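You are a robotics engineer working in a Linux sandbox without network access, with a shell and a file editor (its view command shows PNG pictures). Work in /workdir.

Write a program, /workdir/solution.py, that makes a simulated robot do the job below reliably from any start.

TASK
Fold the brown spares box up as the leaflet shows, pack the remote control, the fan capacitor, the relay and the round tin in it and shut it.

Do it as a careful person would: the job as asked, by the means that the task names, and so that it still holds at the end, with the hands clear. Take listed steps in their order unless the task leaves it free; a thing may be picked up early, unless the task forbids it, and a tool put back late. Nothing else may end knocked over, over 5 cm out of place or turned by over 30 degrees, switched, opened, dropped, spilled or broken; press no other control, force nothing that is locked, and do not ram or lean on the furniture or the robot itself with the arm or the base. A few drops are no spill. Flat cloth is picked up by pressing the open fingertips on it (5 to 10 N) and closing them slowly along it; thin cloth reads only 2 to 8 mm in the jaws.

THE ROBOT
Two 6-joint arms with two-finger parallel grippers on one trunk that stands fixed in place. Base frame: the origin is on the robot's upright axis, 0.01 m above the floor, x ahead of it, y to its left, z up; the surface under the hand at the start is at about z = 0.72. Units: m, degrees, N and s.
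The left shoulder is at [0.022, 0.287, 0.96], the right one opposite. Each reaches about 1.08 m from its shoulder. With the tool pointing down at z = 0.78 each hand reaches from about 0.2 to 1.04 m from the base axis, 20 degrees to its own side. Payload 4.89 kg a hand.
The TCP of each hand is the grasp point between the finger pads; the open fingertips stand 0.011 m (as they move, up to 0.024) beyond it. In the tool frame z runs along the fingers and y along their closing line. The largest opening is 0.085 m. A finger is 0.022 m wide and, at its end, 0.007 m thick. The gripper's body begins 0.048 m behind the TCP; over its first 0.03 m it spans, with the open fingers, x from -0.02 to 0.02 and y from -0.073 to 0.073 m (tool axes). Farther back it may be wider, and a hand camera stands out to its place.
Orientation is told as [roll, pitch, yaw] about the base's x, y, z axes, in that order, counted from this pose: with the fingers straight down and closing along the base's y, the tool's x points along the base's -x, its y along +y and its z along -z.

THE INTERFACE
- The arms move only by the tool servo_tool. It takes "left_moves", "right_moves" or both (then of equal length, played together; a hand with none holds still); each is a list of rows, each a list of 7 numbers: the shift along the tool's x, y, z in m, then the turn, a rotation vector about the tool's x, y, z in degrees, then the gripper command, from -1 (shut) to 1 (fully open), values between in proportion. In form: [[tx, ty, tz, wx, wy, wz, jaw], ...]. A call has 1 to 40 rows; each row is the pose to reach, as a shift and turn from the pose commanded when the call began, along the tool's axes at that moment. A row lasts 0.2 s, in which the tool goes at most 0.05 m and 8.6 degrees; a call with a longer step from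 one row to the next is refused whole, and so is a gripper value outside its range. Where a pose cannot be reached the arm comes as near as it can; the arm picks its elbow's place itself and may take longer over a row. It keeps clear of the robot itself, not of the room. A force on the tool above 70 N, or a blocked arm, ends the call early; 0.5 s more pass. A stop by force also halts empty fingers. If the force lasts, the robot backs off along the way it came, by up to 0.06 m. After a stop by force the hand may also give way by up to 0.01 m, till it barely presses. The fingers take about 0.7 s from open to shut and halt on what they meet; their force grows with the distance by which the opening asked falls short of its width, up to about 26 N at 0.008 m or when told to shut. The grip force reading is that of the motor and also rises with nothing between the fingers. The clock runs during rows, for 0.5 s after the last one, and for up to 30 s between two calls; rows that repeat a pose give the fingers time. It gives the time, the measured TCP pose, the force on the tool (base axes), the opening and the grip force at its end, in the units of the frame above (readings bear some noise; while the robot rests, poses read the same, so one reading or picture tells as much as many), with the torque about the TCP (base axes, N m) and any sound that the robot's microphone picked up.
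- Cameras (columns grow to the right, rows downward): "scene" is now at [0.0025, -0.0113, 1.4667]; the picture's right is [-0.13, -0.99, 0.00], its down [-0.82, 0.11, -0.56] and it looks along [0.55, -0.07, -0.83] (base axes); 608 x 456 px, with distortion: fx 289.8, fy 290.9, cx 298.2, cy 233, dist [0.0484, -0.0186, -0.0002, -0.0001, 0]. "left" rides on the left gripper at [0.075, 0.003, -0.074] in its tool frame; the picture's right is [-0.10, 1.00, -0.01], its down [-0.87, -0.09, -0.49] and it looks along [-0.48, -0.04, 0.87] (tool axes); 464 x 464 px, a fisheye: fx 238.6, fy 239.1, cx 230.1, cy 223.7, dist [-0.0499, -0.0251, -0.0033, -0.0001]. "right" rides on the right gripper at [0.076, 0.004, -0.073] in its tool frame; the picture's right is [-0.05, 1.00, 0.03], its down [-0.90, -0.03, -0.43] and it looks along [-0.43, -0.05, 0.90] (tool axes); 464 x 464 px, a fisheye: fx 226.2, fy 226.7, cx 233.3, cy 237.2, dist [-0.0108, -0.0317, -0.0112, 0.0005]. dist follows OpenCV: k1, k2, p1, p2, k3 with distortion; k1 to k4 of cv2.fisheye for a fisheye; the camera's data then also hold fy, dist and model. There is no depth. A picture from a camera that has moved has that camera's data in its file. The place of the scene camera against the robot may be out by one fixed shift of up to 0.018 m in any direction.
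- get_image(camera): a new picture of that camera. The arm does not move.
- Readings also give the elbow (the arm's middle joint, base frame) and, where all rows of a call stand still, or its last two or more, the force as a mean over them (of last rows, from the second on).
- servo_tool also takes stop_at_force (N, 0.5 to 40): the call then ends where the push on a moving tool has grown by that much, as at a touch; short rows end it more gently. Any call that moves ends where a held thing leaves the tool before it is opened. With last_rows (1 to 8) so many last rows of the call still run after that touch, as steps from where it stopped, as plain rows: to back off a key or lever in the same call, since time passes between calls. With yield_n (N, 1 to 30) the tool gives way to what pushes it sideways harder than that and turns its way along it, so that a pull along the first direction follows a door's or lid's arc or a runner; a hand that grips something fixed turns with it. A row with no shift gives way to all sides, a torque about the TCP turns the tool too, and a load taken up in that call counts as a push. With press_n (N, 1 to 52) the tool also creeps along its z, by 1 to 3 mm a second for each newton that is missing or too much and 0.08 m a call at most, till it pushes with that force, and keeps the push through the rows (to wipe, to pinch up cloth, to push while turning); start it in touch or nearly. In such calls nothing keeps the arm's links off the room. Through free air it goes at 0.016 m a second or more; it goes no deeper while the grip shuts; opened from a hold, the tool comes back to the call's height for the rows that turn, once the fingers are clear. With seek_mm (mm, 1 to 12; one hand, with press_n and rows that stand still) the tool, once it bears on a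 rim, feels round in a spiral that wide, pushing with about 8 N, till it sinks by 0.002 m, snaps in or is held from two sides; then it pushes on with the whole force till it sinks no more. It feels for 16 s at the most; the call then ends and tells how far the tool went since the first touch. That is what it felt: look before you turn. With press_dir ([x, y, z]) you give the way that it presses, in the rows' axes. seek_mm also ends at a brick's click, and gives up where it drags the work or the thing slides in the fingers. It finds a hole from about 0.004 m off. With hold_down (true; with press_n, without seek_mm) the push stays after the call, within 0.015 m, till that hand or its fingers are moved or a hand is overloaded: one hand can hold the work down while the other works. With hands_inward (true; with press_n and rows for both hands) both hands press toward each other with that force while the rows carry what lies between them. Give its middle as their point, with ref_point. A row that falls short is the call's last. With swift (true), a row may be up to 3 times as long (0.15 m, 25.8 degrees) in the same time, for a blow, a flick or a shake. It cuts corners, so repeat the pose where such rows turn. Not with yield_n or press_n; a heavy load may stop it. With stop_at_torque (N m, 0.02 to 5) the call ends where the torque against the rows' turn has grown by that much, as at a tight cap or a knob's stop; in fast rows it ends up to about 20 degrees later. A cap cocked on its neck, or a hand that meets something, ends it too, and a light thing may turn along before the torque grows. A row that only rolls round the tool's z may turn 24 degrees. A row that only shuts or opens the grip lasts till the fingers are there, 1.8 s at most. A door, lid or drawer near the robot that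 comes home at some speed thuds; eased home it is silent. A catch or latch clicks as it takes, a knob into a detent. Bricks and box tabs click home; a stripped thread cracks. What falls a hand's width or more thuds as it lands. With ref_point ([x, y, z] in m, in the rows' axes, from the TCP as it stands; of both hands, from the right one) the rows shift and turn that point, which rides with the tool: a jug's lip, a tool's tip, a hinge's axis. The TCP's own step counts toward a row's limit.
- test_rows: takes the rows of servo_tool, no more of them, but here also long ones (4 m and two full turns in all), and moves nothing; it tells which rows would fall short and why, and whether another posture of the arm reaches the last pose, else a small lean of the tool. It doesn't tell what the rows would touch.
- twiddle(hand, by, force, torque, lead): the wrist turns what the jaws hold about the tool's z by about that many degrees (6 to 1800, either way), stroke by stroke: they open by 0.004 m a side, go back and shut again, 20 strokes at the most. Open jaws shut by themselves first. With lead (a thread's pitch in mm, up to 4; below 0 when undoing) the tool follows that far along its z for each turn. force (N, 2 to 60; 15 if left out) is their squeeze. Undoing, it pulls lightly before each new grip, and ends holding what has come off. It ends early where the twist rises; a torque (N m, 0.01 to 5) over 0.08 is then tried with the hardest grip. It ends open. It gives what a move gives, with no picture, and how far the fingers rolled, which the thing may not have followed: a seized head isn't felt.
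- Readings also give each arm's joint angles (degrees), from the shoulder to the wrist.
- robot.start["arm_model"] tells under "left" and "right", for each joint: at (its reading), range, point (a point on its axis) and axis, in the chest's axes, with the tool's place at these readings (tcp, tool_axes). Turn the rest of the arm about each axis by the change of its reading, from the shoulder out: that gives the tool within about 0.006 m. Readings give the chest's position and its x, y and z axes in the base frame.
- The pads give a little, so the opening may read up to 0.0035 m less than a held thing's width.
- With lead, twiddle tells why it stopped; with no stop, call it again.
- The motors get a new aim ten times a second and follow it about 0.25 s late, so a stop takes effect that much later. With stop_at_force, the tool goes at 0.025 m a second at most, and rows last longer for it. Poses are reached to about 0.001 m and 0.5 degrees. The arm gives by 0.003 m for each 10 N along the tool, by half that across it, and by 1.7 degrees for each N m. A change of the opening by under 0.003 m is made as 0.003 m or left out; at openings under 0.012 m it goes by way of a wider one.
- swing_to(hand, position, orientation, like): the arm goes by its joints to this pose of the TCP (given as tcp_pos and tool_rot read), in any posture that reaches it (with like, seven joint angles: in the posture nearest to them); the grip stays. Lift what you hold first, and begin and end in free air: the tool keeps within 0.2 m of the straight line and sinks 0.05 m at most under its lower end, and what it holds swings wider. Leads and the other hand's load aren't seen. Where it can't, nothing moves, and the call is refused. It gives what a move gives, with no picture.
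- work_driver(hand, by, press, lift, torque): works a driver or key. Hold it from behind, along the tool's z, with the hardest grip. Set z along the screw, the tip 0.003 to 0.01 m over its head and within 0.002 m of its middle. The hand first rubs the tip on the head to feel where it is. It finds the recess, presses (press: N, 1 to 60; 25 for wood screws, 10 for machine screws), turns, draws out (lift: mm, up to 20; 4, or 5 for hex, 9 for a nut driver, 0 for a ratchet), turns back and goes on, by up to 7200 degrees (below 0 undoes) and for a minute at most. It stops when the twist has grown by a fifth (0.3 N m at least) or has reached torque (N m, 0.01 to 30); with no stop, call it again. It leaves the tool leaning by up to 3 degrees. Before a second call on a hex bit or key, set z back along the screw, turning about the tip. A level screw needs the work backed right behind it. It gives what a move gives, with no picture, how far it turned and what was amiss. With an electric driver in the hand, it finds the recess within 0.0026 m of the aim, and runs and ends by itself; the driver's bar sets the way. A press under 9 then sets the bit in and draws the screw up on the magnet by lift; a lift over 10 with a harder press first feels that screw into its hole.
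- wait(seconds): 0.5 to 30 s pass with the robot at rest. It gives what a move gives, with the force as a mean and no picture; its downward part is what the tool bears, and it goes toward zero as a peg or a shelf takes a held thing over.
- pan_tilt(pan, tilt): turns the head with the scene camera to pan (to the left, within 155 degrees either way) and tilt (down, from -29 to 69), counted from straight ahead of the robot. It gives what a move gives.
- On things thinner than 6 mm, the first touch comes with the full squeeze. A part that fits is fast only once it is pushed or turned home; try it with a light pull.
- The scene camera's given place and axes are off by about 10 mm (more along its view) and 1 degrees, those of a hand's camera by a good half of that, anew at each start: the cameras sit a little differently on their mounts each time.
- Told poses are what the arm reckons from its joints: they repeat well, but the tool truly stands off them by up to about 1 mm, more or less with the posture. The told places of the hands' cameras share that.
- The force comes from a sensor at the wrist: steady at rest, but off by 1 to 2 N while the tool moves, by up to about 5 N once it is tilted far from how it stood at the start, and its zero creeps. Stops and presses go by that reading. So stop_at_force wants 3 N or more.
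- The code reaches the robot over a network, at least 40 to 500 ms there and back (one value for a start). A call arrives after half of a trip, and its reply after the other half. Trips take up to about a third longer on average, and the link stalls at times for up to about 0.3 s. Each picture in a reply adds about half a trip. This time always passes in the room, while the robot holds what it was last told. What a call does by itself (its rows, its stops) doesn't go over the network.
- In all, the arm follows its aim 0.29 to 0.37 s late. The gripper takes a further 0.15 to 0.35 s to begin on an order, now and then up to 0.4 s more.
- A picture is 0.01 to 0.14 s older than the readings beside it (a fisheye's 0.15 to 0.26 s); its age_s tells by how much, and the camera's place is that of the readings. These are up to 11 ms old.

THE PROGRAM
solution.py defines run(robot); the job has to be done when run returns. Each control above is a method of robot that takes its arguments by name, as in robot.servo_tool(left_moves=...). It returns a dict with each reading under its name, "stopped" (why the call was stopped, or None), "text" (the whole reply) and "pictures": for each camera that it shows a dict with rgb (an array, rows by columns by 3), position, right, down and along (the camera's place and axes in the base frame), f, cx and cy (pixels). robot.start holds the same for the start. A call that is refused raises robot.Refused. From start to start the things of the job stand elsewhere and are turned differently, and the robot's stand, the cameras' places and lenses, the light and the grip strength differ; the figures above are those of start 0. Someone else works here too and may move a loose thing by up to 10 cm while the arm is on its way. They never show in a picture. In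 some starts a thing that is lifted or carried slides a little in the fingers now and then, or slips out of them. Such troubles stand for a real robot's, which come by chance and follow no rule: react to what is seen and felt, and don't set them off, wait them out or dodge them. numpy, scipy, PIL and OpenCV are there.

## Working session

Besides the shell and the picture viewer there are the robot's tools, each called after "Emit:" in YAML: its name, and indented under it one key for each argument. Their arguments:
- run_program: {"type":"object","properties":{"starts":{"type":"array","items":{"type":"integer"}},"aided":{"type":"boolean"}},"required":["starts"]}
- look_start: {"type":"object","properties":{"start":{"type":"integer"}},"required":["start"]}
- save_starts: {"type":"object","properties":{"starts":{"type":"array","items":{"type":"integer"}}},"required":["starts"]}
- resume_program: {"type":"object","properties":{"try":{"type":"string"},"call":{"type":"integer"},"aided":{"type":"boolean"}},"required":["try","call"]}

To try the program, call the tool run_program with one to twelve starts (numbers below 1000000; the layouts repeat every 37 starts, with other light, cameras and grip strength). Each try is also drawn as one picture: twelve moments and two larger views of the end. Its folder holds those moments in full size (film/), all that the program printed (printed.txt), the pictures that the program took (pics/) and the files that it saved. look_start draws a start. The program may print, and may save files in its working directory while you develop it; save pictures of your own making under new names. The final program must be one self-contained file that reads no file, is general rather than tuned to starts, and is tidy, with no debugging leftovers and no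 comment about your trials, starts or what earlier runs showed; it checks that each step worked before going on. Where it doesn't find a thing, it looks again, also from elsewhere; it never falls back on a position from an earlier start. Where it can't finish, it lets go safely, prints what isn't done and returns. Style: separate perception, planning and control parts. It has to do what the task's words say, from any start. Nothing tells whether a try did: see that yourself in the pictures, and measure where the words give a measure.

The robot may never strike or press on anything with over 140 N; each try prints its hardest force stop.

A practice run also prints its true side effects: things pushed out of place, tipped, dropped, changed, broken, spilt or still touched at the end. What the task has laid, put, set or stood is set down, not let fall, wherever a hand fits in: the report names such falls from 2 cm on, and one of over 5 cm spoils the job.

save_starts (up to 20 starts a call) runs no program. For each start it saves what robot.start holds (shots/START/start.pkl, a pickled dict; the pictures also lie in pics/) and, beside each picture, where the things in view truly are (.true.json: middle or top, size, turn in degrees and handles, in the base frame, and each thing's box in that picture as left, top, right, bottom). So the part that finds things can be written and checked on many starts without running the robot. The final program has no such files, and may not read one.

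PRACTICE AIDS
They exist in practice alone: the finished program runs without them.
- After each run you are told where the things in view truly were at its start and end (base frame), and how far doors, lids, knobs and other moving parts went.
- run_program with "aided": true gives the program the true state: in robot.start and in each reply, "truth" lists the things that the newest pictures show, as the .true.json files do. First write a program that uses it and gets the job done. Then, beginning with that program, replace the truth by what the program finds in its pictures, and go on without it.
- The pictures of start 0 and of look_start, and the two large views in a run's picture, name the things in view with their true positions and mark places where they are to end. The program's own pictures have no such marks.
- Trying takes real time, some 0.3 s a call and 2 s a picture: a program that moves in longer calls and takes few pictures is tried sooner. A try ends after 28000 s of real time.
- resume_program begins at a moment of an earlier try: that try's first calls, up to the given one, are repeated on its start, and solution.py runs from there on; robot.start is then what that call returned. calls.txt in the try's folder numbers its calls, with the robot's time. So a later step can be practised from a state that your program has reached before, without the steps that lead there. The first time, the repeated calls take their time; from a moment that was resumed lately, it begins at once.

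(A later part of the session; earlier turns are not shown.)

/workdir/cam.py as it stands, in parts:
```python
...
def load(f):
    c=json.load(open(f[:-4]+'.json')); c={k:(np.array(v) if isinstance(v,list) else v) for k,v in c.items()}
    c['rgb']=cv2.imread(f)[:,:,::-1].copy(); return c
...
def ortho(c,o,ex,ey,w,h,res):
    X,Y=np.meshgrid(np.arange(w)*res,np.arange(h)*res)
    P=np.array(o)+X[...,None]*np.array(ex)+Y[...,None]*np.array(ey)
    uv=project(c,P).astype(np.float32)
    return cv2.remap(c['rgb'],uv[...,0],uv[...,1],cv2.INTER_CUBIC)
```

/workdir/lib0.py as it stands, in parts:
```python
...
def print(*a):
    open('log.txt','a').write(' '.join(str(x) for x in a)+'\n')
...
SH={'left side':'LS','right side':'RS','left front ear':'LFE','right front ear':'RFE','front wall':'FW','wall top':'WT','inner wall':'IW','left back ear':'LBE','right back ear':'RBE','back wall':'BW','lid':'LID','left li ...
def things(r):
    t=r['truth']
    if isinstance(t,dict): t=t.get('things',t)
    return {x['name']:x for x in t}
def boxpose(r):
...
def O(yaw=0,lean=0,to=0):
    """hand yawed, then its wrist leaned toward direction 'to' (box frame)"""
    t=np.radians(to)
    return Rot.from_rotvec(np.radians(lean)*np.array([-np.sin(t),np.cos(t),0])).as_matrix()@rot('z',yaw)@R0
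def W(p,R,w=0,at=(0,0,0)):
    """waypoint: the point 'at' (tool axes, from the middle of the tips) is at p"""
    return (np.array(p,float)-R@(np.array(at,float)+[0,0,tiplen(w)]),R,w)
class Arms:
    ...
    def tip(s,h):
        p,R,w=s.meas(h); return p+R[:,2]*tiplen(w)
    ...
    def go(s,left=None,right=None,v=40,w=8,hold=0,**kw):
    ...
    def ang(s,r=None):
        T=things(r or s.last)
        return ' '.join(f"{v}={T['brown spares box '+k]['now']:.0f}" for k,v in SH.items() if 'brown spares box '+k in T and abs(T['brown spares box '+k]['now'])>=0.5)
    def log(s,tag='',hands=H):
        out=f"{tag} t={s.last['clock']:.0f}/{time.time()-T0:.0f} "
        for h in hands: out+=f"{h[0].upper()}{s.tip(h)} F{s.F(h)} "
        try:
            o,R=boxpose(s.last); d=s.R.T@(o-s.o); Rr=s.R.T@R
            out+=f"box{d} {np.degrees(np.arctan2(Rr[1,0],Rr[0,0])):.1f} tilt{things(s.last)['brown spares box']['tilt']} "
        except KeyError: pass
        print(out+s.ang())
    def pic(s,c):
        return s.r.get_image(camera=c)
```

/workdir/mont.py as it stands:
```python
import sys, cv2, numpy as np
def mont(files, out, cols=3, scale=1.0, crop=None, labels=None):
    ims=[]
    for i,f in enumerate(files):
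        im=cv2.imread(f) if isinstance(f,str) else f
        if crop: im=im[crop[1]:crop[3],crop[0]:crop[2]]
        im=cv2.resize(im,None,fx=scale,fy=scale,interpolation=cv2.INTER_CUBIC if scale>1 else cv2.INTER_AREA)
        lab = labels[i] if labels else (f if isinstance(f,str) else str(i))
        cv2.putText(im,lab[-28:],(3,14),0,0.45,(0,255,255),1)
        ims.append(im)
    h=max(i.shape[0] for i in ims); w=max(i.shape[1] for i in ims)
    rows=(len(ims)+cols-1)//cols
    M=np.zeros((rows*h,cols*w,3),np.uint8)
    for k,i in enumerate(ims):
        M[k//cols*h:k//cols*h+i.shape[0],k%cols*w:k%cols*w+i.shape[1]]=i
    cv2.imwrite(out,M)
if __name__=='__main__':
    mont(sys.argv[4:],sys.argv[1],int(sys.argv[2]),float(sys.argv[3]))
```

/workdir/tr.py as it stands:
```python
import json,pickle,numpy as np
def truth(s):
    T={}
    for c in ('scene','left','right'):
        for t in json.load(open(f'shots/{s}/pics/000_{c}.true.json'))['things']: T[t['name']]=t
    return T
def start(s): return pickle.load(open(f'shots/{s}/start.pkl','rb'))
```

```bash
cd /workdir; ./L; python3 mont.py v/a.png 3 1.3 $(ls runs/009*/pics/*left.png | tail -3)
```

```text
runs/009_start26
pic t=6/6 L[  -0.2 -200.6  200.2] F[ 0.1 -0.5 -1.3] R[  -0.3 -260.1  135.2] F[-0.1 -0.   0.5] box[-0.1 -0.1  0. ] 0.1 tilt0 
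pic t=10/10 L[  -0.3 -200.5  200.2] F[ 0.2 -0.7 -1. ] R[  -0.3 -260.1  135.3] F[-0.1 -0.2  0.4] box[-0.1 -0.1  0. ] 0.1 tilt0 
pic t=12/12 L[  -0.3 -200.5  200.2] F[ 0.2 -0.5 -1.1] R[  -0.4 -260.3  134.6] F[-0.1 -0.   0.3] box[-0.1 -0.1  0. ] 0.1 tilt0 
-90 0 0.0 -0.37 [-0.7 -1.3  5.8] [0.03, 0.05, 0.01] 0.0
-90 8 7.8 1.25 [-0.7 -1.4  5.5] [0.05, 0.05, 0.01] 0.0
-90 16 16.0 2.97 [-0.2 -2.2  7.6] [0.16, 0.19, 0.05] 0.0
-90 30 30.2 5.32 [-0.4 -2.6 10.2] [0.28, 0.21, 0.09] 0.0
-90 45 45.6 7.71 [ 0.7 -3.7 13.4] [0.52, 0.2, 0.2] 0.0
-90 60 61.0 9.42 [ 1.8 -3.9 16.4] [0.68, 0.12, 0.23] 0.0
0 0 0.1 -0.37 [-0.9 -0.7  5.5] [-0.05, 0.03, 0.02] 0.0
0 8 7.9 0.26 [-0.6 -1.3  5.8] [0.03, 0.1, 0.03] 0.0
0 16 16.2 0.79 [ 0.  -2.3  3.9] [0.22, 0.18, 0.05] 0.0
0 30 30.2 2.02 [ 0.9 -3.1  4. ] [0.4, 0.27, 0.16] 0.0
0 45 45.2 3.19 [ 1.6 -3.5  3.6] [0.41, 0.25, 0.24] 0.0
0 60 57.8 6.35 [ 3.8 -1.3 17.9] [-1.1, 0.54, 0.27] 0.0
```

View /workdir/v/a.png

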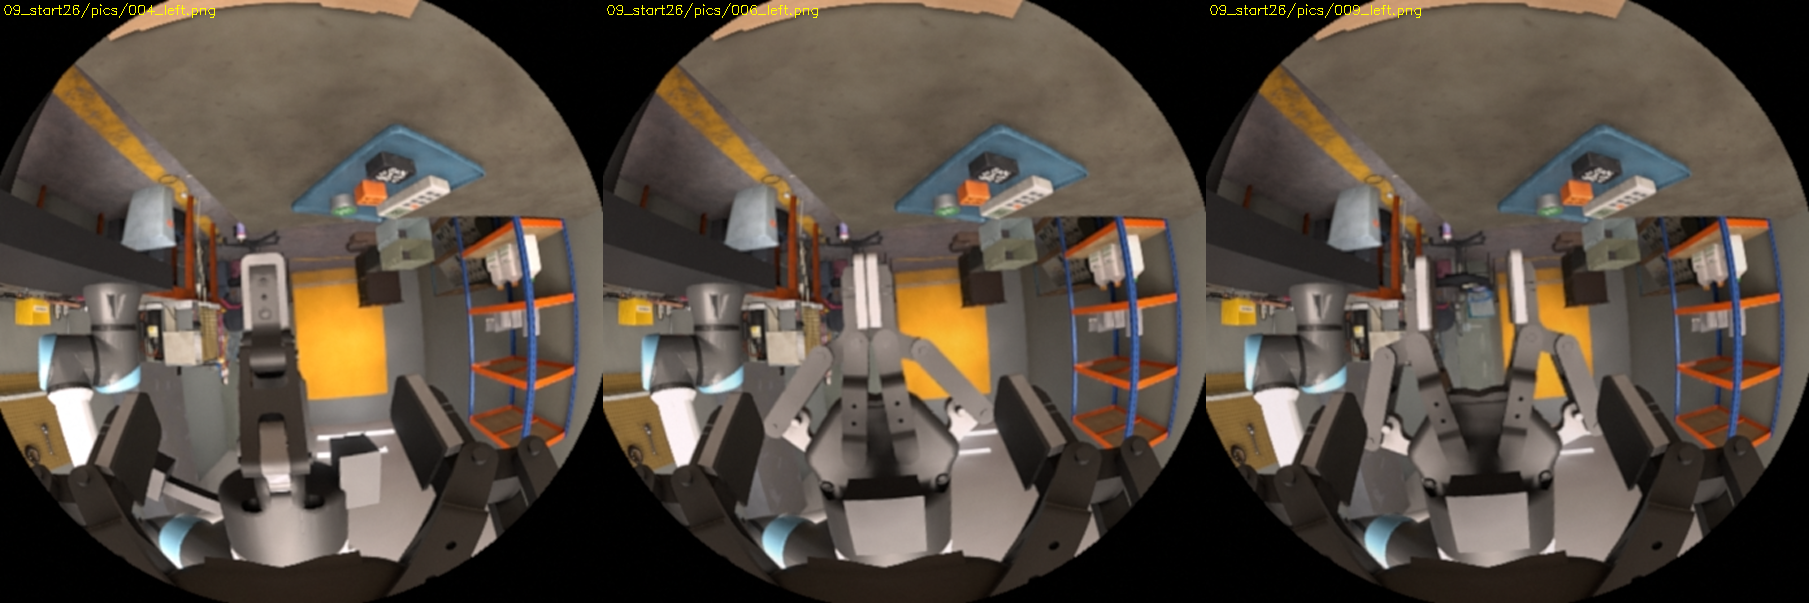

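```bash
cd /workdir; sed -i "s/\['now'\]:.0f}/['now']:.1f}/; s/\['now'\])>=0.5/['now'])>=0.2/" lib0.py; cat lib0.py > solution.py; cat >> solution.py <<'E'
def run(robot):
    A=Arms(robot)
    RH=O(90,35,-60)
    LH=O(0)
    A.go(W((-170,0,80),LH),W((50,-30,80),RH))
    A.go(W((-170,0,20),LH),W((50,-30,12),RH))
    A.go(None,W((50,-30,-4),RH),v=2,hold=1); A.log('pressR')
    r=A.pic('left')
    LS=lambda:things(A.last)['brown spares box left side']['now']
    for name,lean,follow,r in (('plain',0,0,49),('follow',0,1,49),('out',-6,0,49),('in',10,0,49)):
        print(name)
        z0=-1.2;w=0;at=(-11,0,0)
        LH=O(0,lean,0)
        if lean<0: z0+=22*np.sin(np.radians(-lean))
        A.go(W((-155,0,4),LH,w,at=at))
        A.go([W((-153,0,z0),LH,w,at=at),W((-96.5-r,0,z0),LH,w,at=at)],v=1.5,hold=1); A.log('edge',('left',))
        def wp(a):
            t=np.radians(a)
            return W((-96.5-r*np.cos(t),0,z0+r*np.sin(t)),O(0,lean+follow*a,0),w,at=at)
        for a in (2,3,4,5,6,8,10,13,16,20,25,30,40):
            A.go(wp(a),v=2); A.log('arc%d'%a,('left',))
            if a>5 and LS()<2: break
        if LS()>20: break
        A.go(W((-165,0,A.tip('left')[2]),LH,w,at=at))
    A.pic('scene');A.pic('left')
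E
```

```text
(no output)
```

Emit:
run_program:
  starts: [26]
  aided: true

```text
start 26: the program ran to its end; ended at 58 s after 52 calls; force stops 0; side effects: spares box is still touched; picture: runs/010_start26/film.png
truly, at the start (base frame, m): brown spares box middle [0.527, 0.258, 0.733], turned -8.0 degrees; remote control middle [0.662, -0.234, 0.745], turned 153.0 degrees; brown spares box inside top [0.527, 0.26, 0.735], turned -8.0 degrees; fan capacitor middle [0.614, -0.138, 0.745], turned -26.0 degrees; relay middle [0.597, -0.21, 0.747], turned 162.0 degrees; round tin middle [0.566, -0.252, 0.744], turned -146.0 degrees; brown spares box right front ear middle [0.636, 0.145, 0.733], turned to -0.0 degrees (shut 90.0, open 0.0); brown spares box front wall middle [0.514, 0.161, 0.733], turned to -0.0 degrees (shut 90.0, open 0.0); blue picking tray middle [0.621, -0.207, 0.737], turned -30.0 degrees; brown spares box wall top middle [0.51, 0.131, 0.733], turned to -0.0 degrees (shut 90.0, open 0.0); brown spares box right side middle [0.649, 0.242, 0.733], turned to 0.0 degrees (shut 90.0, open 0.0); brown spares box inner wall middle [0.506, 0.102, 0.733], turned to -0.0 degrees (shut 90.0, open 0.0); box leaflet middle [0.835, 0.298, 0.864], turned -88.0 degrees; brown spares box right back ear middle [0.662, 0.338, 0.733], turned to 0.0 degrees (shut 90.0, open 0.0); brown spares box back wall middle [0.54, 0.355, 0.733], turned to -0.0 degrees (shut 90.0, open 0.0); brown spares box left front ear middle [0.392, 0.178, 0.733], turned to -0.0 degrees (shut 90.0, open 0.0)
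truly, at the end (base frame, m): brown spares box middle [0.53, 0.259, 0.733], turned -8.0 degrees; brown spares box inside top [0.53, 0.26, 0.735], turned -8.0 degrees; fan capacitor middle [0.614, -0.138, 0.745], turned -26.0 degrees; brown spares box left side middle [0.408, 0.276, 0.733], turned to 0.0 degrees (shut 90.0, open 0.0); brown spares box front wall middle [0.516, 0.161, 0.733], turned to 0.0 degrees (shut 90.0, open 0.0); brown spares box right side middle [0.652, 0.241, 0.733], turned to 0.0 degrees (shut 90.0, open 0.0); brown spares box right front ear middle [0.638, 0.145, 0.733], turned to 0.0 degrees (shut 90.0, open 0.0); brown spares box wall top middle [0.512, 0.132, 0.733], turned to -0.0 degrees (shut 90.0, open 0.0); brown spares box left front ear middle [0.395, 0.18, 0.733], turned to 0.0 degrees (shut 90.0, open 0.0); brown spares box left back ear middle [0.422, 0.373, 0.733], turned to 0.0 degrees (shut 90.0, open 0.0); brown spares box inner wall middle [0.508, 0.103, 0.733], turned to -0.0 degrees (shut 90.0, open 0.0); brown spares box back wall middle [0.544, 0.356, 0.733], turned to 0.0 degrees (shut 90.0, open 0.0); brown spares box right back ear middle [0.666, 0.338, 0.733], turned to 0.0 degrees (shut 90.0, open 0.0); brown spares box left lid wing middle [0.447, 0.467, 0.733], turned to 0.0 degrees (shut 90.0, open 0.0); brown spares box lid middle [0.557, 0.448, 0.733], turned to -0.0 degrees (shut 90.0, open 0.0); brown spares box right lid wing middle [0.669, 0.435, 0.733], turned to 0.0 degrees (shut 90.0, open 0.0)
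truly, parts that move: brown spares box right front ear turns from 90 (shut) to 0 (open) degrees: -0 at the start, -0 to -0 on the way, 0 at the end; brown spares box front wall turns from 90 (shut) to 0 (open) degrees: -0 at the start, -0 to -0 on the way, 0 at the end; brown spares box wall top turns from 90 (shut) to 0 (open) degrees: -0 at the start, -0 to -0 on the way, -0 at the end; brown spares box right side turns from 90 (shut) to 0 (open) degrees: 0 at the start, 0 to 0 on the way, 0 at the end; brown spares box inner wall turns from 90 (shut) to 0 (open) degrees: -0 at the start, -0 to -0 on the way, -0 at the end; brown spares box right back ear turns from 90 (shut) to 0 (open) degrees: 0 at the start, 0 to 0 on the way, 0 at the end; brown spares box back wall turns from 90 (shut) to 0 (open) degrees: -0 at the start, -0 to -0 on the way, 0 at the end; brown spares box left front ear turns from 90 (shut) to 0 (open) degrees: -0 at the start, -0 to -0 on the way, 0 at the end
```

```bash
cd /workdir; ./L
```

```text
runs/010_start26
pressR t=9/9 L[-171.2   -0.9   20.4] F[ 0.4 -0.1  0.5] R[ 49.4 -30.    8.1] F[-3.3 -6.4 25.1] box[ 0.1 -0.   0. ] 0.2 tilt0 
plain
edge t=12/16 L[-160.5   -0.3   -0.5] F[-11.1   2.6   5.3] box[0.9 0.1 0. ] 0.1 tilt0 
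arc2 t=13/19 L[-159.8    0.1    0.4] F[-7.2  2.5  0.2] box[1.7 0.2 0. ] 0.0 tilt0 LS=0.6
arc3 t=14/20 L[-159.7    0.1    0.8] F[-7.2  2.4  0. ] box[1.7 0.2 0. ] 0.0 tilt0 LS=1.0
arc4 t=15/22 L[-159.5   -0.     1.8] F[-7.   2.6 -0.4] box[1.9 0.2 0. ] 0.1 tilt0 LS=2.3
arc5 t=16/24 L[-159.4   -0.     3.2] F[-6.8  2.3 -0.7] box[1.9 0.2 0. ] 0.1 tilt0 LS=3.6
arc6 t=17/26 L[-159.4   -0.     3.2] F[-7.   2.7 -0.5] box[1.9 0.2 0. ] 0.1 tilt0 LS=3.6
arc8 t=18/28 L[-159.1    0.     5.4] F[-6.6  2.6 -1.1] box[1.9 0.2 0. ] 0.1 tilt0 LS=6.2
arc10 t=18/30 L[-159.     0.     6.6] F[-6.6  2.7 -1.6] box[1.9 0.2 0. ] 0.1 tilt0 LS=7.4
arc13 t=20/31 L[-158.6   -0.6    9.4] F[-7.1  1.   0. ] box[1.9 0.2 0. ] 0.1 tilt0 LS=9.9
arc16 t=21/33 L[-155.    -0.2   13. ] F[-0.6  0.1  0.4] box[2.1 0.2 0. ] 0.0 tilt0 
follow
edge t=25/40 L[-159.3   -0.2   -0.5] F[-5.9 -0.   1.5] box[2.1 0.2 0. ] 0.0 tilt0 
arc2 t=26/43 L[-159.3   -0.3    0.5] F[-7.2  0.2 -0.3] box[2.1 0.4 0. ] -0.1 tilt0 LS=0.7
arc3 t=27/45 L[-159.1   -0.1    1.9] F[-5.9  2.1  0. ] box[2.1 0.4 0. ] -0.1 tilt0 LS=1.9
arc4 t=28/47 L[-159.1    0.1    2.4] F[-6.1 -0.2  0.1] box[2.3 0.5 0. ] -0.0 tilt0 LS=2.2
arc5 t=29/49 L[-159.1    0.1    3.7] F[-5.6  1.2 -0.4] box[2.3 0.5 0. ] -0.0 tilt0 LS=3.4
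arc6 t=29/51 L[-159.1    0.1    4.2] F[-6.5  2.1 -0.4] box[2.3 0.5 0. ] -0.0 tilt0 LS=3.6
arc8 t=31/54 L[-159.1   -0.     6.6] F[-6.6  1.7 -0.9] box[2.3 0.5 0. ] -0.0 tilt0 LS=5.7
arc10 t=32/56 L[-158.8   -0.3    9.4] F[-5.4  1.9 -0.8] box[2.5 0.5 0. ] -0.0 tilt0 LS=7.8
arc13 t=33/59 L[-155.    -0.9   13.3] F[-0.1  0.8  0.2] box[2.5 0.5 0. ] -0.0 tilt0 LS=0.2
out
edge t=37/66 L[-158.6   -0.2    0.6] F[-4.4 -0.3  2.1] box[2.6 0.7 0. ] -0.2 tilt0 
arc2 t=38/68 L[-158.7   -0.     1.3] F[-4.6  0.6  0.7] box[2.6 0.7 0. ] -0.2 tilt0 LS=0.8
arc3 t=39/70 L[-158.8   -0.1    2. ] F[-4.8  0.4  0.7] box[2.6 0.7 0. ] -0.2 tilt0 LS=1.5
arc4 t=40/71 L[-158.7    0.1    3.5] F[-5.3  0.3  0. ] box[2.6 0.7 0. ] -0.2 tilt0 LS=3.0
arc5 t=41/73 L[-158.5   -0.1    4. ] F[-4.9  0.  -0.5] box[2.6 0.7 0. ] -0.2 tilt0 LS=3.9
arc6 t=41/75 L[-158.3   -0.2    4.8] F[-5.1 -0.2 -0.3] box[2.6 0.7 0. ] -0.2 tilt0 LS=4.6
arc8 t=42/77 L[-158.1   -0.3    6.3] F[-4.5  2.4 -0.3] box[2.6 0.7 0. ] -0.2 tilt0 LS=6.0
arc10 t=43/79 L[-157.9   -0.1    7.9] F[-3.7  0.7 -0.3] box[2.6 0.7 0. ] -0.2 tilt0 LS=7.3
arc13 t=44/81 L[-155.8    0.1   11.6] F[-0.5  0.   0.3] box[2.6 0.7 0. ] -0.2 tilt0 
in
edge t=49/88 L[-159.1   -0.4    1.5] F[-7.  -0.3  5.6] box[2.6 0.9 0. ] -0.2 tilt0 
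arc2 t=50/90 L[-159.1   -0.4    1.8] F[-7.  -0.3  0.1] box[2.6 0.9 0. ] -0.2 tilt0 LS=0.4
arc3 t=50/92 L[-159.    -0.2    1.8] F[-6.7  0.1  0. ] box[2.6 0.9 0. ] -0.2 tilt0 LS=0.4
arc4 t=51/93 L[-159.    -0.3    3.5] F[-4.4  0.3 -0.4] box[2.6 0.9 0. ] -0.2 tilt0 LS=2.1
arc5 t=52/95 L[-158.8   -0.2    4.2] F[-4.4  0.4 -0.5] box[2.6 0.9 0. ] -0.2 tilt0 LS=3.0
arc6 t=53/96 L[-158.7   -0.3    5.8] F[-4.1 -0.3 -0.8] box[2.6 0.9 0. ] -0.2 tilt0 LS=4.7
arc8 t=54/98 L[-158.8   -0.3    7.2] F[-4.2  0.1 -1.4] box[2.6 0.9 0. ] -0.2 tilt0 LS=6.2
arc10 t=55/100 L[-158.4   -0.2    8.5] F[-6.4  0.1 -0.9] box[2.8 1.1 0. ] -0.1 tilt0 LS=7.6
arc13 t=56/103 L[-157.9   -0.3   10.3] F[-7.   2.7 -0.8] box[3.  1.2 0. ] -0.1 tilt0 LS=9.8
arc16 t=57/105 L[-154.5   -0.6   14.5] F[-0.1  0.3  0.3] box[3.  1.2 0. ] -0.1 tilt0 
```

```bash
cd /workdir; cat lib0.py > solution.py; cat >> solution.py <<'E'
def run(robot):
    A=Arms(robot)
    RH=O(90,35,-60)
    LH=O(0)
    A.go(W((-170,0,80),LH),W((50,-30,80),RH))
    A.go(W((-170,0,20),LH),W((50,-30,12),RH))
    A.go(None,W((50,-30,-6),RH),v=2,hold=1); A.log('pressR')
    r=A.pic('left')
    LS=lambda:things(A.last)['brown spares box left side']['now']
    for name,lean,follow,r in (('plain',0,0,46),('follow',0,0.6,46),('in',8,0,46),('plain',0,0,43)):
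        print(name)
        z0=-1.2;w=0;at=(-11,0,0)
        LH=O(0,lean,0)
        A.go(W((-155,0,4),LH,w,at=at))
        A.go([W((-153,0,z0),LH,w,at=at),W((-96.5-r,0,z0),LH,w,at=at)],v=1.5,hold=1); A.log('edge',('left',))
        def wp(a):
            t=np.radians(a)
            return W((-96.5-r*np.cos(t)+z0*np.sin(t),0,z0*np.cos(t)+r*np.sin(t)),O(0,lean+follow*a,0),w,at=at)
        for a0,a1 in ((0,20),(20,32),(32,48)):
            A.go([wp(a) for a in range(a0+4,a1+1,4)],hold=2); A.log('arc%d'%a1,('left',))
            if LS()<a1-10: break
        A.go(W((-175,0,A.tip('left')[2]+5),LH,w,at=at)); A.log('released',('left',))
        if LS()>10: break
    LH=O(0)
    if LS()>5:
        A.go([W((-160,0,2),LH,at=at),W((-150,0,2),LH,at=at)],v=8)
        A.go([W((-146,0,4),LH,at=at),W((-142,0,10),LH,at=at),W((-135,0,18),LH,at=at)],v=3,hold=2);A.log('under')
        for x in (-125,-150,-110,-145,-98,-140,-90,-130,-80,-130,-70,-130):
            A.go(W((x,0,22 if x<-120 else 30),LH,at=at),v=8,hold=2); A.log('x%d'%x,('left',))
        for k in range(2):
            A.last=robot.wait(seconds=5); A.log('wait',('left',))
    A.pic('scene');A.pic('left')
E
```

```text
(no output)
```

Emit:
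run_program:
  starts: [26]
  aided: true

```text
start 26: the program ran to its end; ended at 63 s after 28 calls; force stops 0; side effects: spares box is still touched; picture: runs/011_start26/film.png
truly, at the start (base frame, m): brown spares box middle [0.527, 0.258, 0.733], turned -8.0 degrees; remote control middle [0.662, -0.234, 0.745], turned 153.0 degrees; brown spares box inside top [0.527, 0.26, 0.735], turned -8.0 degrees; fan capacitor middle [0.614, -0.138, 0.745], turned -26.0 degrees; relay middle [0.597, -0.21, 0.747], turned 162.0 degrees; round tin middle [0.566, -0.252, 0.744], turned -146.0 degrees; brown spares box right front ear middle [0.636, 0.145, 0.733], turned to -0.0 degrees (shut 90.0, open 0.0); brown spares box front wall middle [0.514, 0.161, 0.733], turned to -0.0 degrees (shut 90.0, open 0.0); blue picking tray middle [0.621, -0.207, 0.737], turned -30.0 degrees; brown spares box wall top middle [0.51, 0.131, 0.733], turned to -0.0 degrees (shut 90.0, open 0.0); brown spares box right side middle [0.649, 0.242, 0.733], turned to 0.0 degrees (shut 90.0, open 0.0); brown spares box inner wall middle [0.506, 0.102, 0.733], turned to -0.0 degrees (shut 90.0, open 0.0); box leaflet middle [0.835, 0.298, 0.864], turned -88.0 degrees; brown spares box right back ear middle [0.662, 0.338, 0.733], turned to 0.0 degrees (shut 90.0, open 0.0); brown spares box back wall middle [0.54, 0.355, 0.733], turned to -0.0 degrees (shut 90.0, open 0.0); brown spares box left front ear middle [0.392, 0.178, 0.733], turned to -0.0 degrees (shut 90.0, open 0.0)
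truly, at the end (base frame, m): brown spares box middle [0.533, 0.258, 0.733], turned -8.0 degrees; remote control middle [0.662, -0.234, 0.745], turned 153.0 degrees; brown spares box inside top [0.533, 0.26, 0.735], turned -8.0 degrees; fan capacitor middle [0.614, -0.138, 0.745], turned -26.0 degrees; relay middle [0.597, -0.21, 0.747], turned 162.0 degrees; brown spares box left side middle [0.413, 0.275, 0.743], turned to 20.6 degrees (shut 90.0, open 0.0); brown spares box front wall middle [0.519, 0.161, 0.733], turned to 0.0 degrees (shut 90.0, open 0.0); brown spares box right side middle [0.655, 0.241, 0.733], turned to 0.0 degrees (shut 90.0, open 0.0); brown spares box right front ear middle [0.641, 0.144, 0.733], turned to 0.0 degrees (shut 90.0, open 0.0); brown spares box wall top middle [0.515, 0.131, 0.733], turned to -0.0 degrees (shut 90.0, open 0.0); brown spares box left front ear middle [0.399, 0.178, 0.743], turned to 0.0 degrees (shut 90.0, open 0.0); brown spares box left back ear middle [0.426, 0.372, 0.743], turned to 0.0 degrees (shut 90.0, open 0.0); brown spares box inner wall middle [0.511, 0.102, 0.733], turned to -0.0 degrees (shut 90.0, open 0.0); brown spares box back wall middle [0.546, 0.355, 0.733], turned to 0.0 degrees (shut 90.0, open 0.0); brown spares box right back ear middle [0.668, 0.338, 0.733], turned to 0.0 degrees (shut 90.0, open 0.0); brown spares box left lid wing middle [0.449, 0.466, 0.733], turned to 0.0 degrees (shut 90.0, open 0.0)
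truly, parts that move: brown spares box right front ear turns from 90 (shut) to 0 (open) degrees: -0 at the start, -0 to -0 on the way, 0 at the end; brown spares box front wall turns from 90 (shut) to 0 (open) degrees: -0 at the start, -0 to -0 on the way, 0 at the end; brown spares box wall top turns from 90 (shut) to 0 (open) degrees: -0 at the start, -0 to -0 on the way, -0 at the end; brown spares box right side turns from 90 (shut) to 0 (open) degrees: 0 at the start, 0 to 0 on the way, 0 at the end; brown spares box inner wall turns from 90 (shut) to 0 (open) degrees: -0 at the start, -0 to -0 on the way, -0 at the end; brown spares box right back ear turns from 90 (shut) to 0 (open) degrees: 0 at the start, 0 to 0 on the way, 0 at the end; brown spares box back wall turns from 90 (shut) to 0 (open) degrees: -0 at the start, -0 to -0 on the way, 0 at the end; brown spares box left front ear turns from 90 (shut) to 0 (open) degrees: -0 at the start, -0 to -0 on the way, 0 at the end
```

```bash
cd /workdir; ./L
```

```text
runs/011_start26
pressR t=9/10 L[-171.2   -0.9   20.5] F[ 0.5 -0.3  0.4] R[ 49.5 -29.9   8. ] F[-4.5 -7.2 29.1] box[ 0.1 -0.   0. ] 0.2 tilt0 
plain
edge t=13/18 L[-159.5   -0.2   -0.2] F[-14.4   1.7   6.3] box[2.3 0.3 0. ] 0.2 tilt0 
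arc20 t=15/23 L[-156.     0.2   13.7] F[-11.8   4.1  -0.7] box[3.5 0.4 0. ] 0.2 tilt0 LS=15.3
arc32 t=17/26 L[-152.6    0.4   22.6] F[-13.4   3.6   2.5] box[3.5 0.4 0. ] 0.2 tilt0 LS=25.6
arc48 t=19/29 L[-144.7    0.4   35.2] F[-15.6   3.2   9.2] box[3.7 0.4 0. ] 0.0 tilt0 LS=41.8
released t=20/31 L[-186.4   -0.6   40.3] F[0.4 0.3 0.4] box[3.7 0.4 0. ] 0.0 tilt0 LS=16.4
under t=25/38 L[-150.9   -0.4   19.1] F[-12.7   1.7   4.6] R[ 52.8 -29.9   7.9] F[ 4.6 -6.  26.8] box[3.7 0.4 0. ] 0.0 tilt0 LS=30.3
x-125 t=26/41 L[-139.4   -0.3   23.9] F[-10.2   0.7   5.7] box[6.1 0.4 0. ] -0.2 tilt0 LS=46.8
x-150 t=28/44 L[-161.4   -0.6   22.3] F[-0.2  0.3  0.5] box[6.1 0.6 0. ] -0.1 tilt0 LS=20.6
x-110 t=30/47 L[-121.6   -0.8   30.4] F[-0.4  0.8  0.8] box[6.1 0.6 0. ] -0.1 tilt0 LS=20.6
x-145 t=32/51 L[-156.6   -0.7   22.7] F[0.3 0.  0.8] box[6.1 0.6 0. ] -0.1 tilt0 LS=20.6
x-98 t=35/54 L[-109.1   -0.4   30.3] F[-0.7 -0.3  0. ] box[6.1 0.6 0. ] -0.1 tilt0 LS=20.6
x-140 t=37/57 L[-151.4   -0.3   22.6] F[0.1 0.4 0.4] box[6.1 0.6 0. ] -0.1 tilt0 LS=20.6
x-90 t=39/61 L[-101.1   -0.8   30.2] F[-0.2  0.2  1. ] box[6.1 0.6 0. ] -0.1 tilt0 LS=20.6
x-130 t=42/64 L[-140.7   -0.7   22.8] F[0.4 0.4 0.9] box[6.1 0.6 0. ] -0.1 tilt0 LS=20.6
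x-80 t=44/67 L[-91.5  -0.3  30.4] F[-0.4  0.   0.3] box[6.1 0.6 0. ] -0.1 tilt0 LS=20.6
x-130 t=46/71 L[-140.8   -0.8   22.3] F[0.5 0.2 1.1] box[5.9 0.5 0. ] -0.1 tilt0 LS=20.6
x-70 t=49/74 L[-81.5  -0.8  30.6] F[-0.5  0.1  0.7] box[5.9 0.5 0. ] -0.1 tilt0 LS=20.6
x-130 t=52/78 L[-141.1   -0.2   22.4] F[ 0.2  0.3 -0.1] box[5.8 0.7 0. ] 0.1 tilt0 LS=20.6
wait t=57/85 L[-141.1   -0.2   22.4] F[0.3 0.3 0.4] box[5.7 0.7 0. ] 0.0 tilt0 LS=20.6
wait t=63/92 L[-141.1   -0.2   22.4] F[0.  0.4 0.2] box[5.6 0.9 0. ] -0.1 tilt0 LS=20.6
```

```bash
cd /workdir; python3 - <<'E'
from tr import *
for s in range(37):
    T=truth(s); b=T['brown spares box']
    a=np.radians(b['yaw']); R=np.array([[np.cos(a),np.sin(a)],[-np.sin(a),np.cos(a)]])
    f=lambda p:R@(np.array(p[:2])-b['centre'][:2])*1000
    L,Rr=f([0.06,0.42]),f([0.06,-0.42])
    d=lambda B,p:int(np.linalg.norm(B-np.array(p)))
    an=lambda B:int(np.degrees(np.arctan2(B[1],B[0]))%360)
    tr=T.get('blue picking tray')
    print(s,'L',an(L),[d(L,p) for p in((0,0),(160,0),(96,127),(0,310),(140,180))],'R',an(Rr),[d(Rr,p) for p in((0,0),(160,-40),(96,-127),(0,-70))],'tray',f(tr['centre']).astype(int) if tr else None)
E
python3 - <<'E'
from tr import *
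from cam import *
from mont import mont
ims=[]
for s in (0,1,4,7,8,12,16,18,19,20,22,25,26,27,29,32,34,36):
    T=truth(s); b=T['brown spares box']; a=np.radians(b['yaw'])
    ex=np.array([np.cos(a),np.sin(a),0]); ey=np.array([-np.sin(a),np.cos(a),0]); c0=np.array(b['centre'])
    o=c0+ey*0.6+ex*0.45
    A=ortho(load(f'shots/{s}/pics/000_left.png'),o,-ey,-ex,400,250,0.003)
    B=ortho(load(f'shots/{s}/pics/000_right.png'),o,-ey,-ex,400,250,0.003)
    A[:,268:]=B[:,268:]
    ims.append(A[:,:,::-1].copy())
mont(ims,'v/a.png',4,1,labels=[str(s) for s in (0,1,4,7,8,12,16,18,19,20,22,25,26,27,29,32,34,36)])
E
```

```text
0 L 189 [632, 791, 755, 747, 814] R 265 [726, 719, 617, 656] tray [ 115 -349]
1 L 188 [426, 585, 551, 561, 611] R 246 [982, 1022, 914, 918] tray [  31 -304]
2 L 188 [711, 870, 832, 815, 889] R 250 [887, 917, 810, 821] tray [-162 -357]
3 L 203 [739, 889, 881, 907, 945] R 269 [796, 775, 678, 726] tray [  94 -356]
4 L 170 [801, 959, 886, 809, 931] R 222 [1035, 1134, 1032, 989] tray [-222 -374]
5 L 203 [751, 900, 894, 921, 958] R 265 [868, 855, 756, 798] tray [ -17 -398]
6 L 192 [694, 851, 822, 819, 882] R 256 [870, 885, 780, 803] tray [ -40 -428]
7 L 205 [420, 569, 567, 621, 633] R 251 [1079, 1105, 999, 1013] tray [  -4 -403]
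8 L 201 [793, 944, 933, 953, 997] R 263 [838, 833, 731, 769] tray [ -12 -349]
9 L 197 [740, 894, 875, 885, 937] R 255 [951, 966, 861, 884] tray [ -79 -337]
10 L 195 [750, 905, 881, 884, 942] R 261 [790, 792, 688, 721] tray [ 113 -330]
11 L 180 [397, 557, 509, 504, 566] R 232 [1018, 1093, 986, 963] tray [-130 -412]
12 L 177 [810, 970, 909, 853, 959] R 236 [890, 958, 851, 833] tray [-183 -300]
13 L 206 [765, 911, 911, 946, 976] R 265 [931, 920, 820, 862] tray [  42 -386]
14 L 198 [805, 958, 942, 952, 1004] R 256 [920, 932, 828, 852] tray [  42 -361]
15 L 208 [735, 879, 882, 925, 948] R 268 [915, 893, 796, 845] tray [  70 -368]
16 L 207 [799, 944, 945, 981, 1011] R 269 [837, 816, 718, 767] tray [ 198 -282]
17 L 180 [761, 921, 866, 822, 919] R 242 [852, 905, 797, 791] tray [ -68 -359]
18 L 207 [314, 462, 463, 534, 530] R 269 [940, 915, 820, 870] tray None
19 L 148 [620, 761, 654, 527, 683] R 215 [858, 974, 878, 820] tray [ -13 -376]
20 L 193 [453, 610, 585, 606, 647] R 251 [985, 1011, 904, 919] tray None
21 L 201 [658, 808, 798, 825, 862] R 268 [850, 831, 733, 780] tray [  96 -372]
22 L 212 [411, 552, 562, 633, 630] R 267 [1005, 986, 888, 935] tray [ 202 -292]
23 L 190 [767, 925, 891, 877, 949] R 253 [821, 843, 736, 754] tray None
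24 L 210 [729, 871, 879, 926, 945] R 269 [932, 907, 811, 862] tray [  57 -372]
25 L 187 [796, 955, 915, 891, 971] R 248 [848, 884, 777, 783] tray [ -17 -321]
26 L 168 [494, 652, 581, 530, 630] R 243 [823, 873, 765, 761] tray [ 157 -447]
27 L 168 [683, 841, 765, 691, 810] R 239 [755, 817, 709, 695] tray [-138 -317]
28 L 206 [745, 891, 890, 924, 955] R 265 [925, 912, 813, 855] tray [  28 -371]
29 L 192 [829, 985, 956, 946, 1015] R 255 [792, 812, 706, 725] tray [  34 -305]
30 L 200 [722, 874, 860, 878, 923] R 258 [957, 964, 860, 888] tray [ -22 -398]
31 L 182 [764, 924, 874, 837, 928] R 250 [737, 770, 663, 671] tray [  92 -327]
32 L 155 [748, 896, 798, 681, 831] R 221 [792, 895, 795, 747] tray [-234 -241]
33 L 185 [449, 609, 568, 568, 627] R 242 [994, 1045, 937, 932] tray [ -54 -297]
34 L 167 [792, 948, 870, 785, 913] R 235 [710, 784, 678, 654] tray [-158 -326]
35 L 180 [687, 847, 794, 755, 847] R 245 [854, 900, 792, 791] tray [ -21 -369]
36 L 169 [767, 925, 851, 775, 896] R 228 [934, 1021, 917, 883] tray [-149 -272]
```

View /workdir/v/a.png

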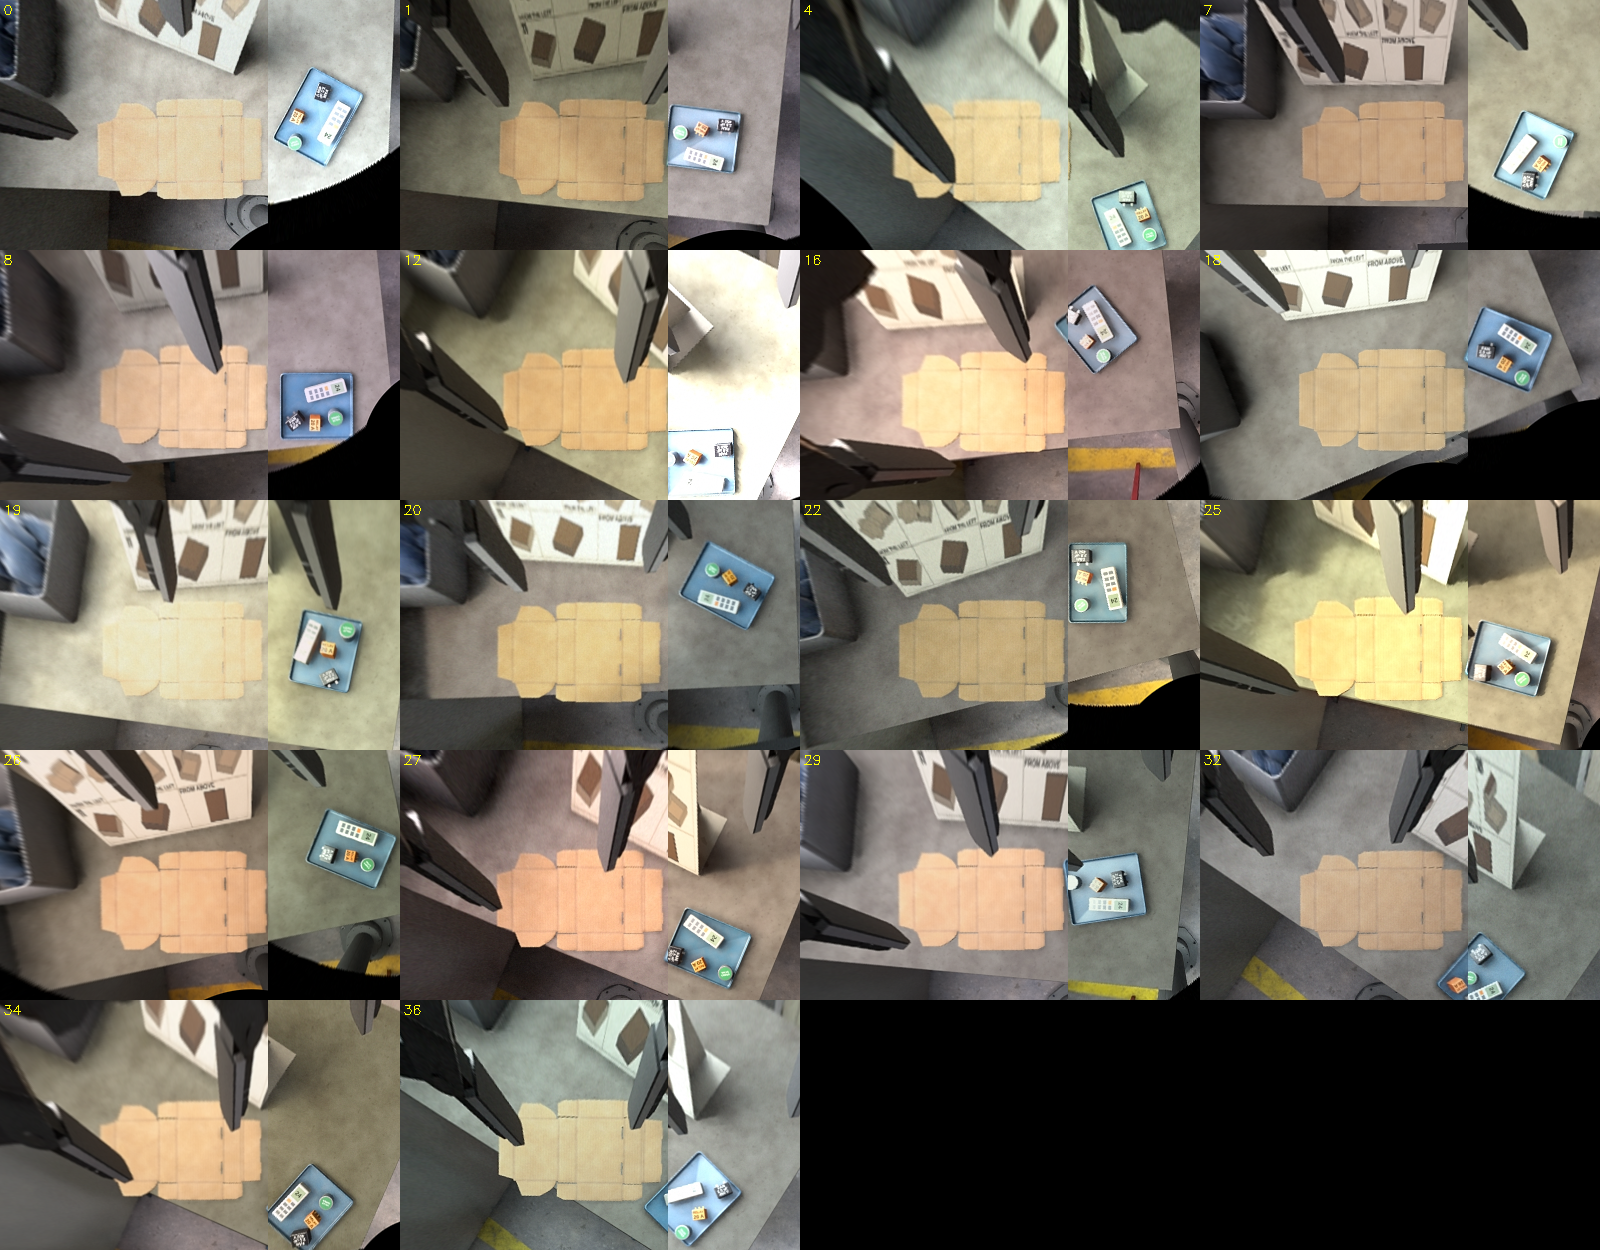

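```bash
cd /workdir; cat >> lib0.py <<'E'
HG={'LS':(None,(-96.5,0),(0,1)),'RS':(None,(96.5,0),(0,-1)),'FW':(None,(0,-71.5),(-1,0)),'BW':(None,(0,71.5),(1,0)),
'LFE':('LS',(0,-68.1),(-1,0)),'RFE':('RS',(0,-68.1),(-1,0)),'LBE':('LS',(0,68.1),(1,0)),'RBE':('RS',(0,68.1),(1,0)),
'WT':('FW',(0,-124.6),(-1,0)),'IW':('WT',(0,-131.3),(-1,0)),'LID':('BW',(0,124.6),(1,0)),
'LW':('LID',(-92,0),(0,1)),'RW':('LID',(92,0),(0,-1)),'FL':('LID',(0,257.9),(1,0))}
def frame(n,ang):
    if n is None: return np.zeros(3),np.eye(3)
    par,p,ax=HG[n]; o,R=frame(par,ang); p=np.r_[p,1.5]
    Q=Rot.from_rotvec(np.r_[ax,0]*np.radians(ang.get(n,0))).as_matrix()
    return o+R@(p-Q@p),R@Q
def pt(n,ang,q):
    o,R=frame(n,ang); return o+R@np.array(q,float)
def push(n,ang,q,Rh,w=0):
    o,R=frame(n,ang); d=Rh.T@R[:,2]
    return W(o+R@np.array(q,float),Rh,w,at=(11*np.clip(d[0]*4,-1,1),(6+w/2)*np.clip(d[1]*4,-1,1),0))
def up(wp,dz,dx=0,dy=0): return (wp[0]+[dx,dy,dz],wp[1],wp[2])
def now(A):
    T=things(A.last); return {v:T['brown spares box '+k]['now'] for k,v in SH.items() if 'brown spares box '+k in T}
def rebase(A):
    o,R=boxpose(A.last); o[2]=A.o[2]
    A.cmd={h:(R.T@(A.R@p+A.o-o),R.T@A.R@Q,w) for h,(p,Q,w) in A.cmd.items()}; A.o,A.R=o,R
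def mv(A,h,p,**k): return A.go(**{h:p},**k)
E
cat > st1.py <<'E'
def side(A,h,sg,yaw,y,tests):
    n='LS' if sg<0 else 'RS'; Rh=O(yaw); at=(11*np.sign(-sg*Rh[0,0]),0,0); r=46; z0=-1.2
    mv(A,h,[W((sg*157,y,60),Rh,at=at),W((sg*157,y,4),Rh,at=at)]); A.pic(h)
    mv(A,h,[W((sg*153,y,z0),Rh,at=at),W((sg*(96.5+r),y,z0),Rh,at=at)],v=1.5,hold=1); A.log('edge')
    def wp(a):
        t=np.radians(a); rr=r+np.clip((a-30)/10,0,5)
        return W((sg*(96.5+rr*np.cos(t)-z0*np.sin(t)),y,z0*np.cos(t)+rr*np.sin(t)),Rh,at=at)
    mv(A,h,[wp(a) for a in range(4,73,4)],hold=1); A.log('arc')
    mv(A,h,[W((sg*150,y,52),Rh,at=at),W((sg*152,y,12),Rh,at=at)],v=20); A.log('rel'); rebase(A)
    mv(A,h,[W(pt(n,{n:a},(sg*149,y,0))-[0,0,16],Rh,at=at) for a in range(30,90,6)])
    for a in tests:
        mv(A,h,push(n,{n:a},(sg*136,y,0),Rh),v=5,hold=2); A.log('to%d'%a,(h,))
        mv(A,h,W((sg*(170-a/2),y,38),Rh,at=at),v=15,hold=1); A.log('rel',(h,))
    mv(A,h,up(A.cmd[h],70))
def ear(A,h,n,Rh,tests):
    sx=-1 if n[0]=='L' else 1; sy=-1 if n[1]=='F' else 1; s=n[0]+'S'
    q=(sx*118,sy*110,0)
    f=lambda a:push(n,{s:90,n:a},q,Rh)
    mv(A,h,[up(f(-25),70),f(-25)]); A.pic(h); A.log('ready')
    mv(A,h,[f(a) for a in range(-10,tests[0],8)])
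    for a in tests:
        mv(A,h,[f(a-30),f(a-15),f(a)] if a!=tests[0] else f(a),v=6,hold=2); A.log('to%d'%a,(h,))
        mv(A,h,[f(a-20),f(a-40),f(a-60)],v=15,hold=1); A.log('rel',(h,))
    mv(A,h,up(A.cmd[h],70))
def st1(A):
    RH=O(90,35,-60)
    A.go(W((-170,0,80),O(0)),W((50,-30,80),RH))
    A.go(None,W((50,-30,12),RH))
    A.go(None,W((50,-30,-6),RH),v=2,hold=1); A.log('pressR')
    side(A,'left',-1,0,0,(90,110,122))
    print(len(things(A.last)))
    LH=O(-20,30,150)
    A.go(None,up(A.cmd['right'],100))
    A.go(W((-10,45,100),LH),W((170,-30,100),O(0)))
    A.go(W((-10,45,12),LH)); A.go(W((-10,45,-6),LH),v=2,hold=1); A.log('pressL'); rebase(A)
    side(A,'right',1,0,-30,(122,))
    rebase(A)
    ear(A,'right','RFE',O(90,15,-90),(90,125))
    ear(A,'right','LFE',O(90,15,-90),(125,))
    A.pic('scene')
E
cat lib0.py st1.py > solution.py; cat >> solution.py <<'E'
def run(robot):
    A=Arms(robot); st1(A)
E
```

```text
(no output)
```

Emit:
run_program:
  starts: [6]
  aided: true

```text
start 6: the program ran to its end; ended at 92 s after 44 calls; force stops 0; side effects: spares box is still touched; picture: runs/012_start6/film.png
truly, at the start (base frame, m): brown spares box middle [0.706, 0.164, 0.724], turned -34.0 degrees; remote control middle [0.39, -0.173, 0.736], turned -148.0 degrees; brown spares box inside top [0.707, 0.166, 0.726], turned -34.0 degrees; fan capacitor middle [0.477, -0.215, 0.737], turned -2.0 degrees; relay middle [0.457, -0.154, 0.737], turned -102.0 degrees; round tin middle [0.471, -0.098, 0.736], turned -61.0 degrees; brown spares box left back ear middle [0.658, 0.314, 0.724], turned to 0.0 degrees (shut 90.0, open 0.0); brown spares box left side middle [0.603, 0.233, 0.724], turned to -0.0 degrees (shut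 90.0, open 0.0); brown spares box left lid wing middle [0.722, 0.388, 0.724], turned to 0.0 degrees (shut 90.0, open 0.0); brown spares box back wall middle [0.761, 0.246, 0.724], turned to -0.0 degrees (shut 90.0, open 0.0); brown spares box left front ear middle [0.549, 0.152, 0.724], turned to -0.0 degrees (shut 90.0, open 0.0); brown spares box lid middle [0.813, 0.323, 0.724], turned to -0.0 degrees (shut 90.0, open 0.0); brown spares box front wall middle [0.651, 0.083, 0.724], turned to -0.0 degrees (shut 90.0, open 0.0); blue picking tray middle [0.433, -0.169, 0.729], turned -174.0 degrees; brown spares box wall top middle [0.634, 0.058, 0.724], turned to -0.0 degrees (shut 90.0, open 0.0); brown spares box lid flap middle [0.862, 0.396, 0.724], turned to 0.0 degrees (shut 90.0, open 0.0)
truly, at the end (base frame, m): brown spares box middle [0.709, 0.164, 0.724], turned -35.0 degrees; remote control middle [0.39, -0.173, 0.736], turned -148.0 degrees; brown spares box inside top [0.71, 0.165, 0.726], turned -35.0 degrees; fan capacitor middle [0.477, -0.215, 0.737], turned -2.0 degrees; relay middle [0.457, -0.154, 0.737], turned -102.0 degrees; round tin middle [0.471, -0.098, 0.736], turned -61.0 degrees; brown spares box back wall middle [0.766, 0.244, 0.724], turned to 0.0 degrees (shut 90.0, open 0.0); brown spares box left back ear middle [0.665, 0.314, 0.724], turned to 0.0 degrees (shut 90.0, open 0.0); brown spares box left side middle [0.608, 0.235, 0.724], turned to 0.3 degrees (shut 90.0, open 0.0); brown spares box left front ear middle [0.552, 0.155, 0.724], turned to 0.0 degrees (shut 90.0, open 0.0); brown spares box front wall middle [0.652, 0.083, 0.724], turned to 0.0 degrees (shut 90.0, open 0.0); brown spares box wall top middle [0.635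, 0.059, 0.724], turned to -0.0 degrees (shut 90.0, open 0.0); brown spares box inner wall middle [0.618, 0.035, 0.724], turned to -0.0 degrees (shut 90.0, open 0.0); brown spares box lid middle [0.819, 0.32, 0.724], turned to -0.0 degrees (shut 90.0, open 0.0); brown spares box right back ear middle [0.866, 0.173, 0.725], turned to 0.0 degrees (shut 90.0, open 0.0); brown spares box right side middle [0.81, 0.093, 0.725], turned to 2.2 degrees (shut 90.0, open 0.0)
truly, parts that move: brown spares box left back ear turns from 90 (shut) to 0 (open) degrees: 0 at the start, 0 to 0 on the way, 0 at the end; brown spares box left side turns from 90 (shut) to 0 (open) degrees: -0 at the start, -0 to 0.3 on the way, 0.3 at the end; brown spares box left lid wing turns from 90 (shut) to 0 (open) degrees: 0 at the start, 0 to 0 on the way, 0 at the end; brown spares box back wall turns from 90 (shut) to 0 (open) degrees: -0 at the start, -0 to -0 on the way, 0 at the end; brown spares box left front ear turns from 90 (shut) to 0 (open) degrees: -0 at the start, -0 to -0 on the way, 0 at the end; brown spares box lid turns from 90 (shut) to 0 (open) degrees: -0 at the start, -0.1 to -0 on the way, -0 at the end; brown spares box front wall turns from 90 (shut) to 0 (open) degrees: -0 at the start, -0 to -0 on the way, 0 at the end; brown spares box wall top turns from 90 (shut) to 0 (open) degrees: -0 at the start, -0 to -0 on the way, -0 at the end
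```

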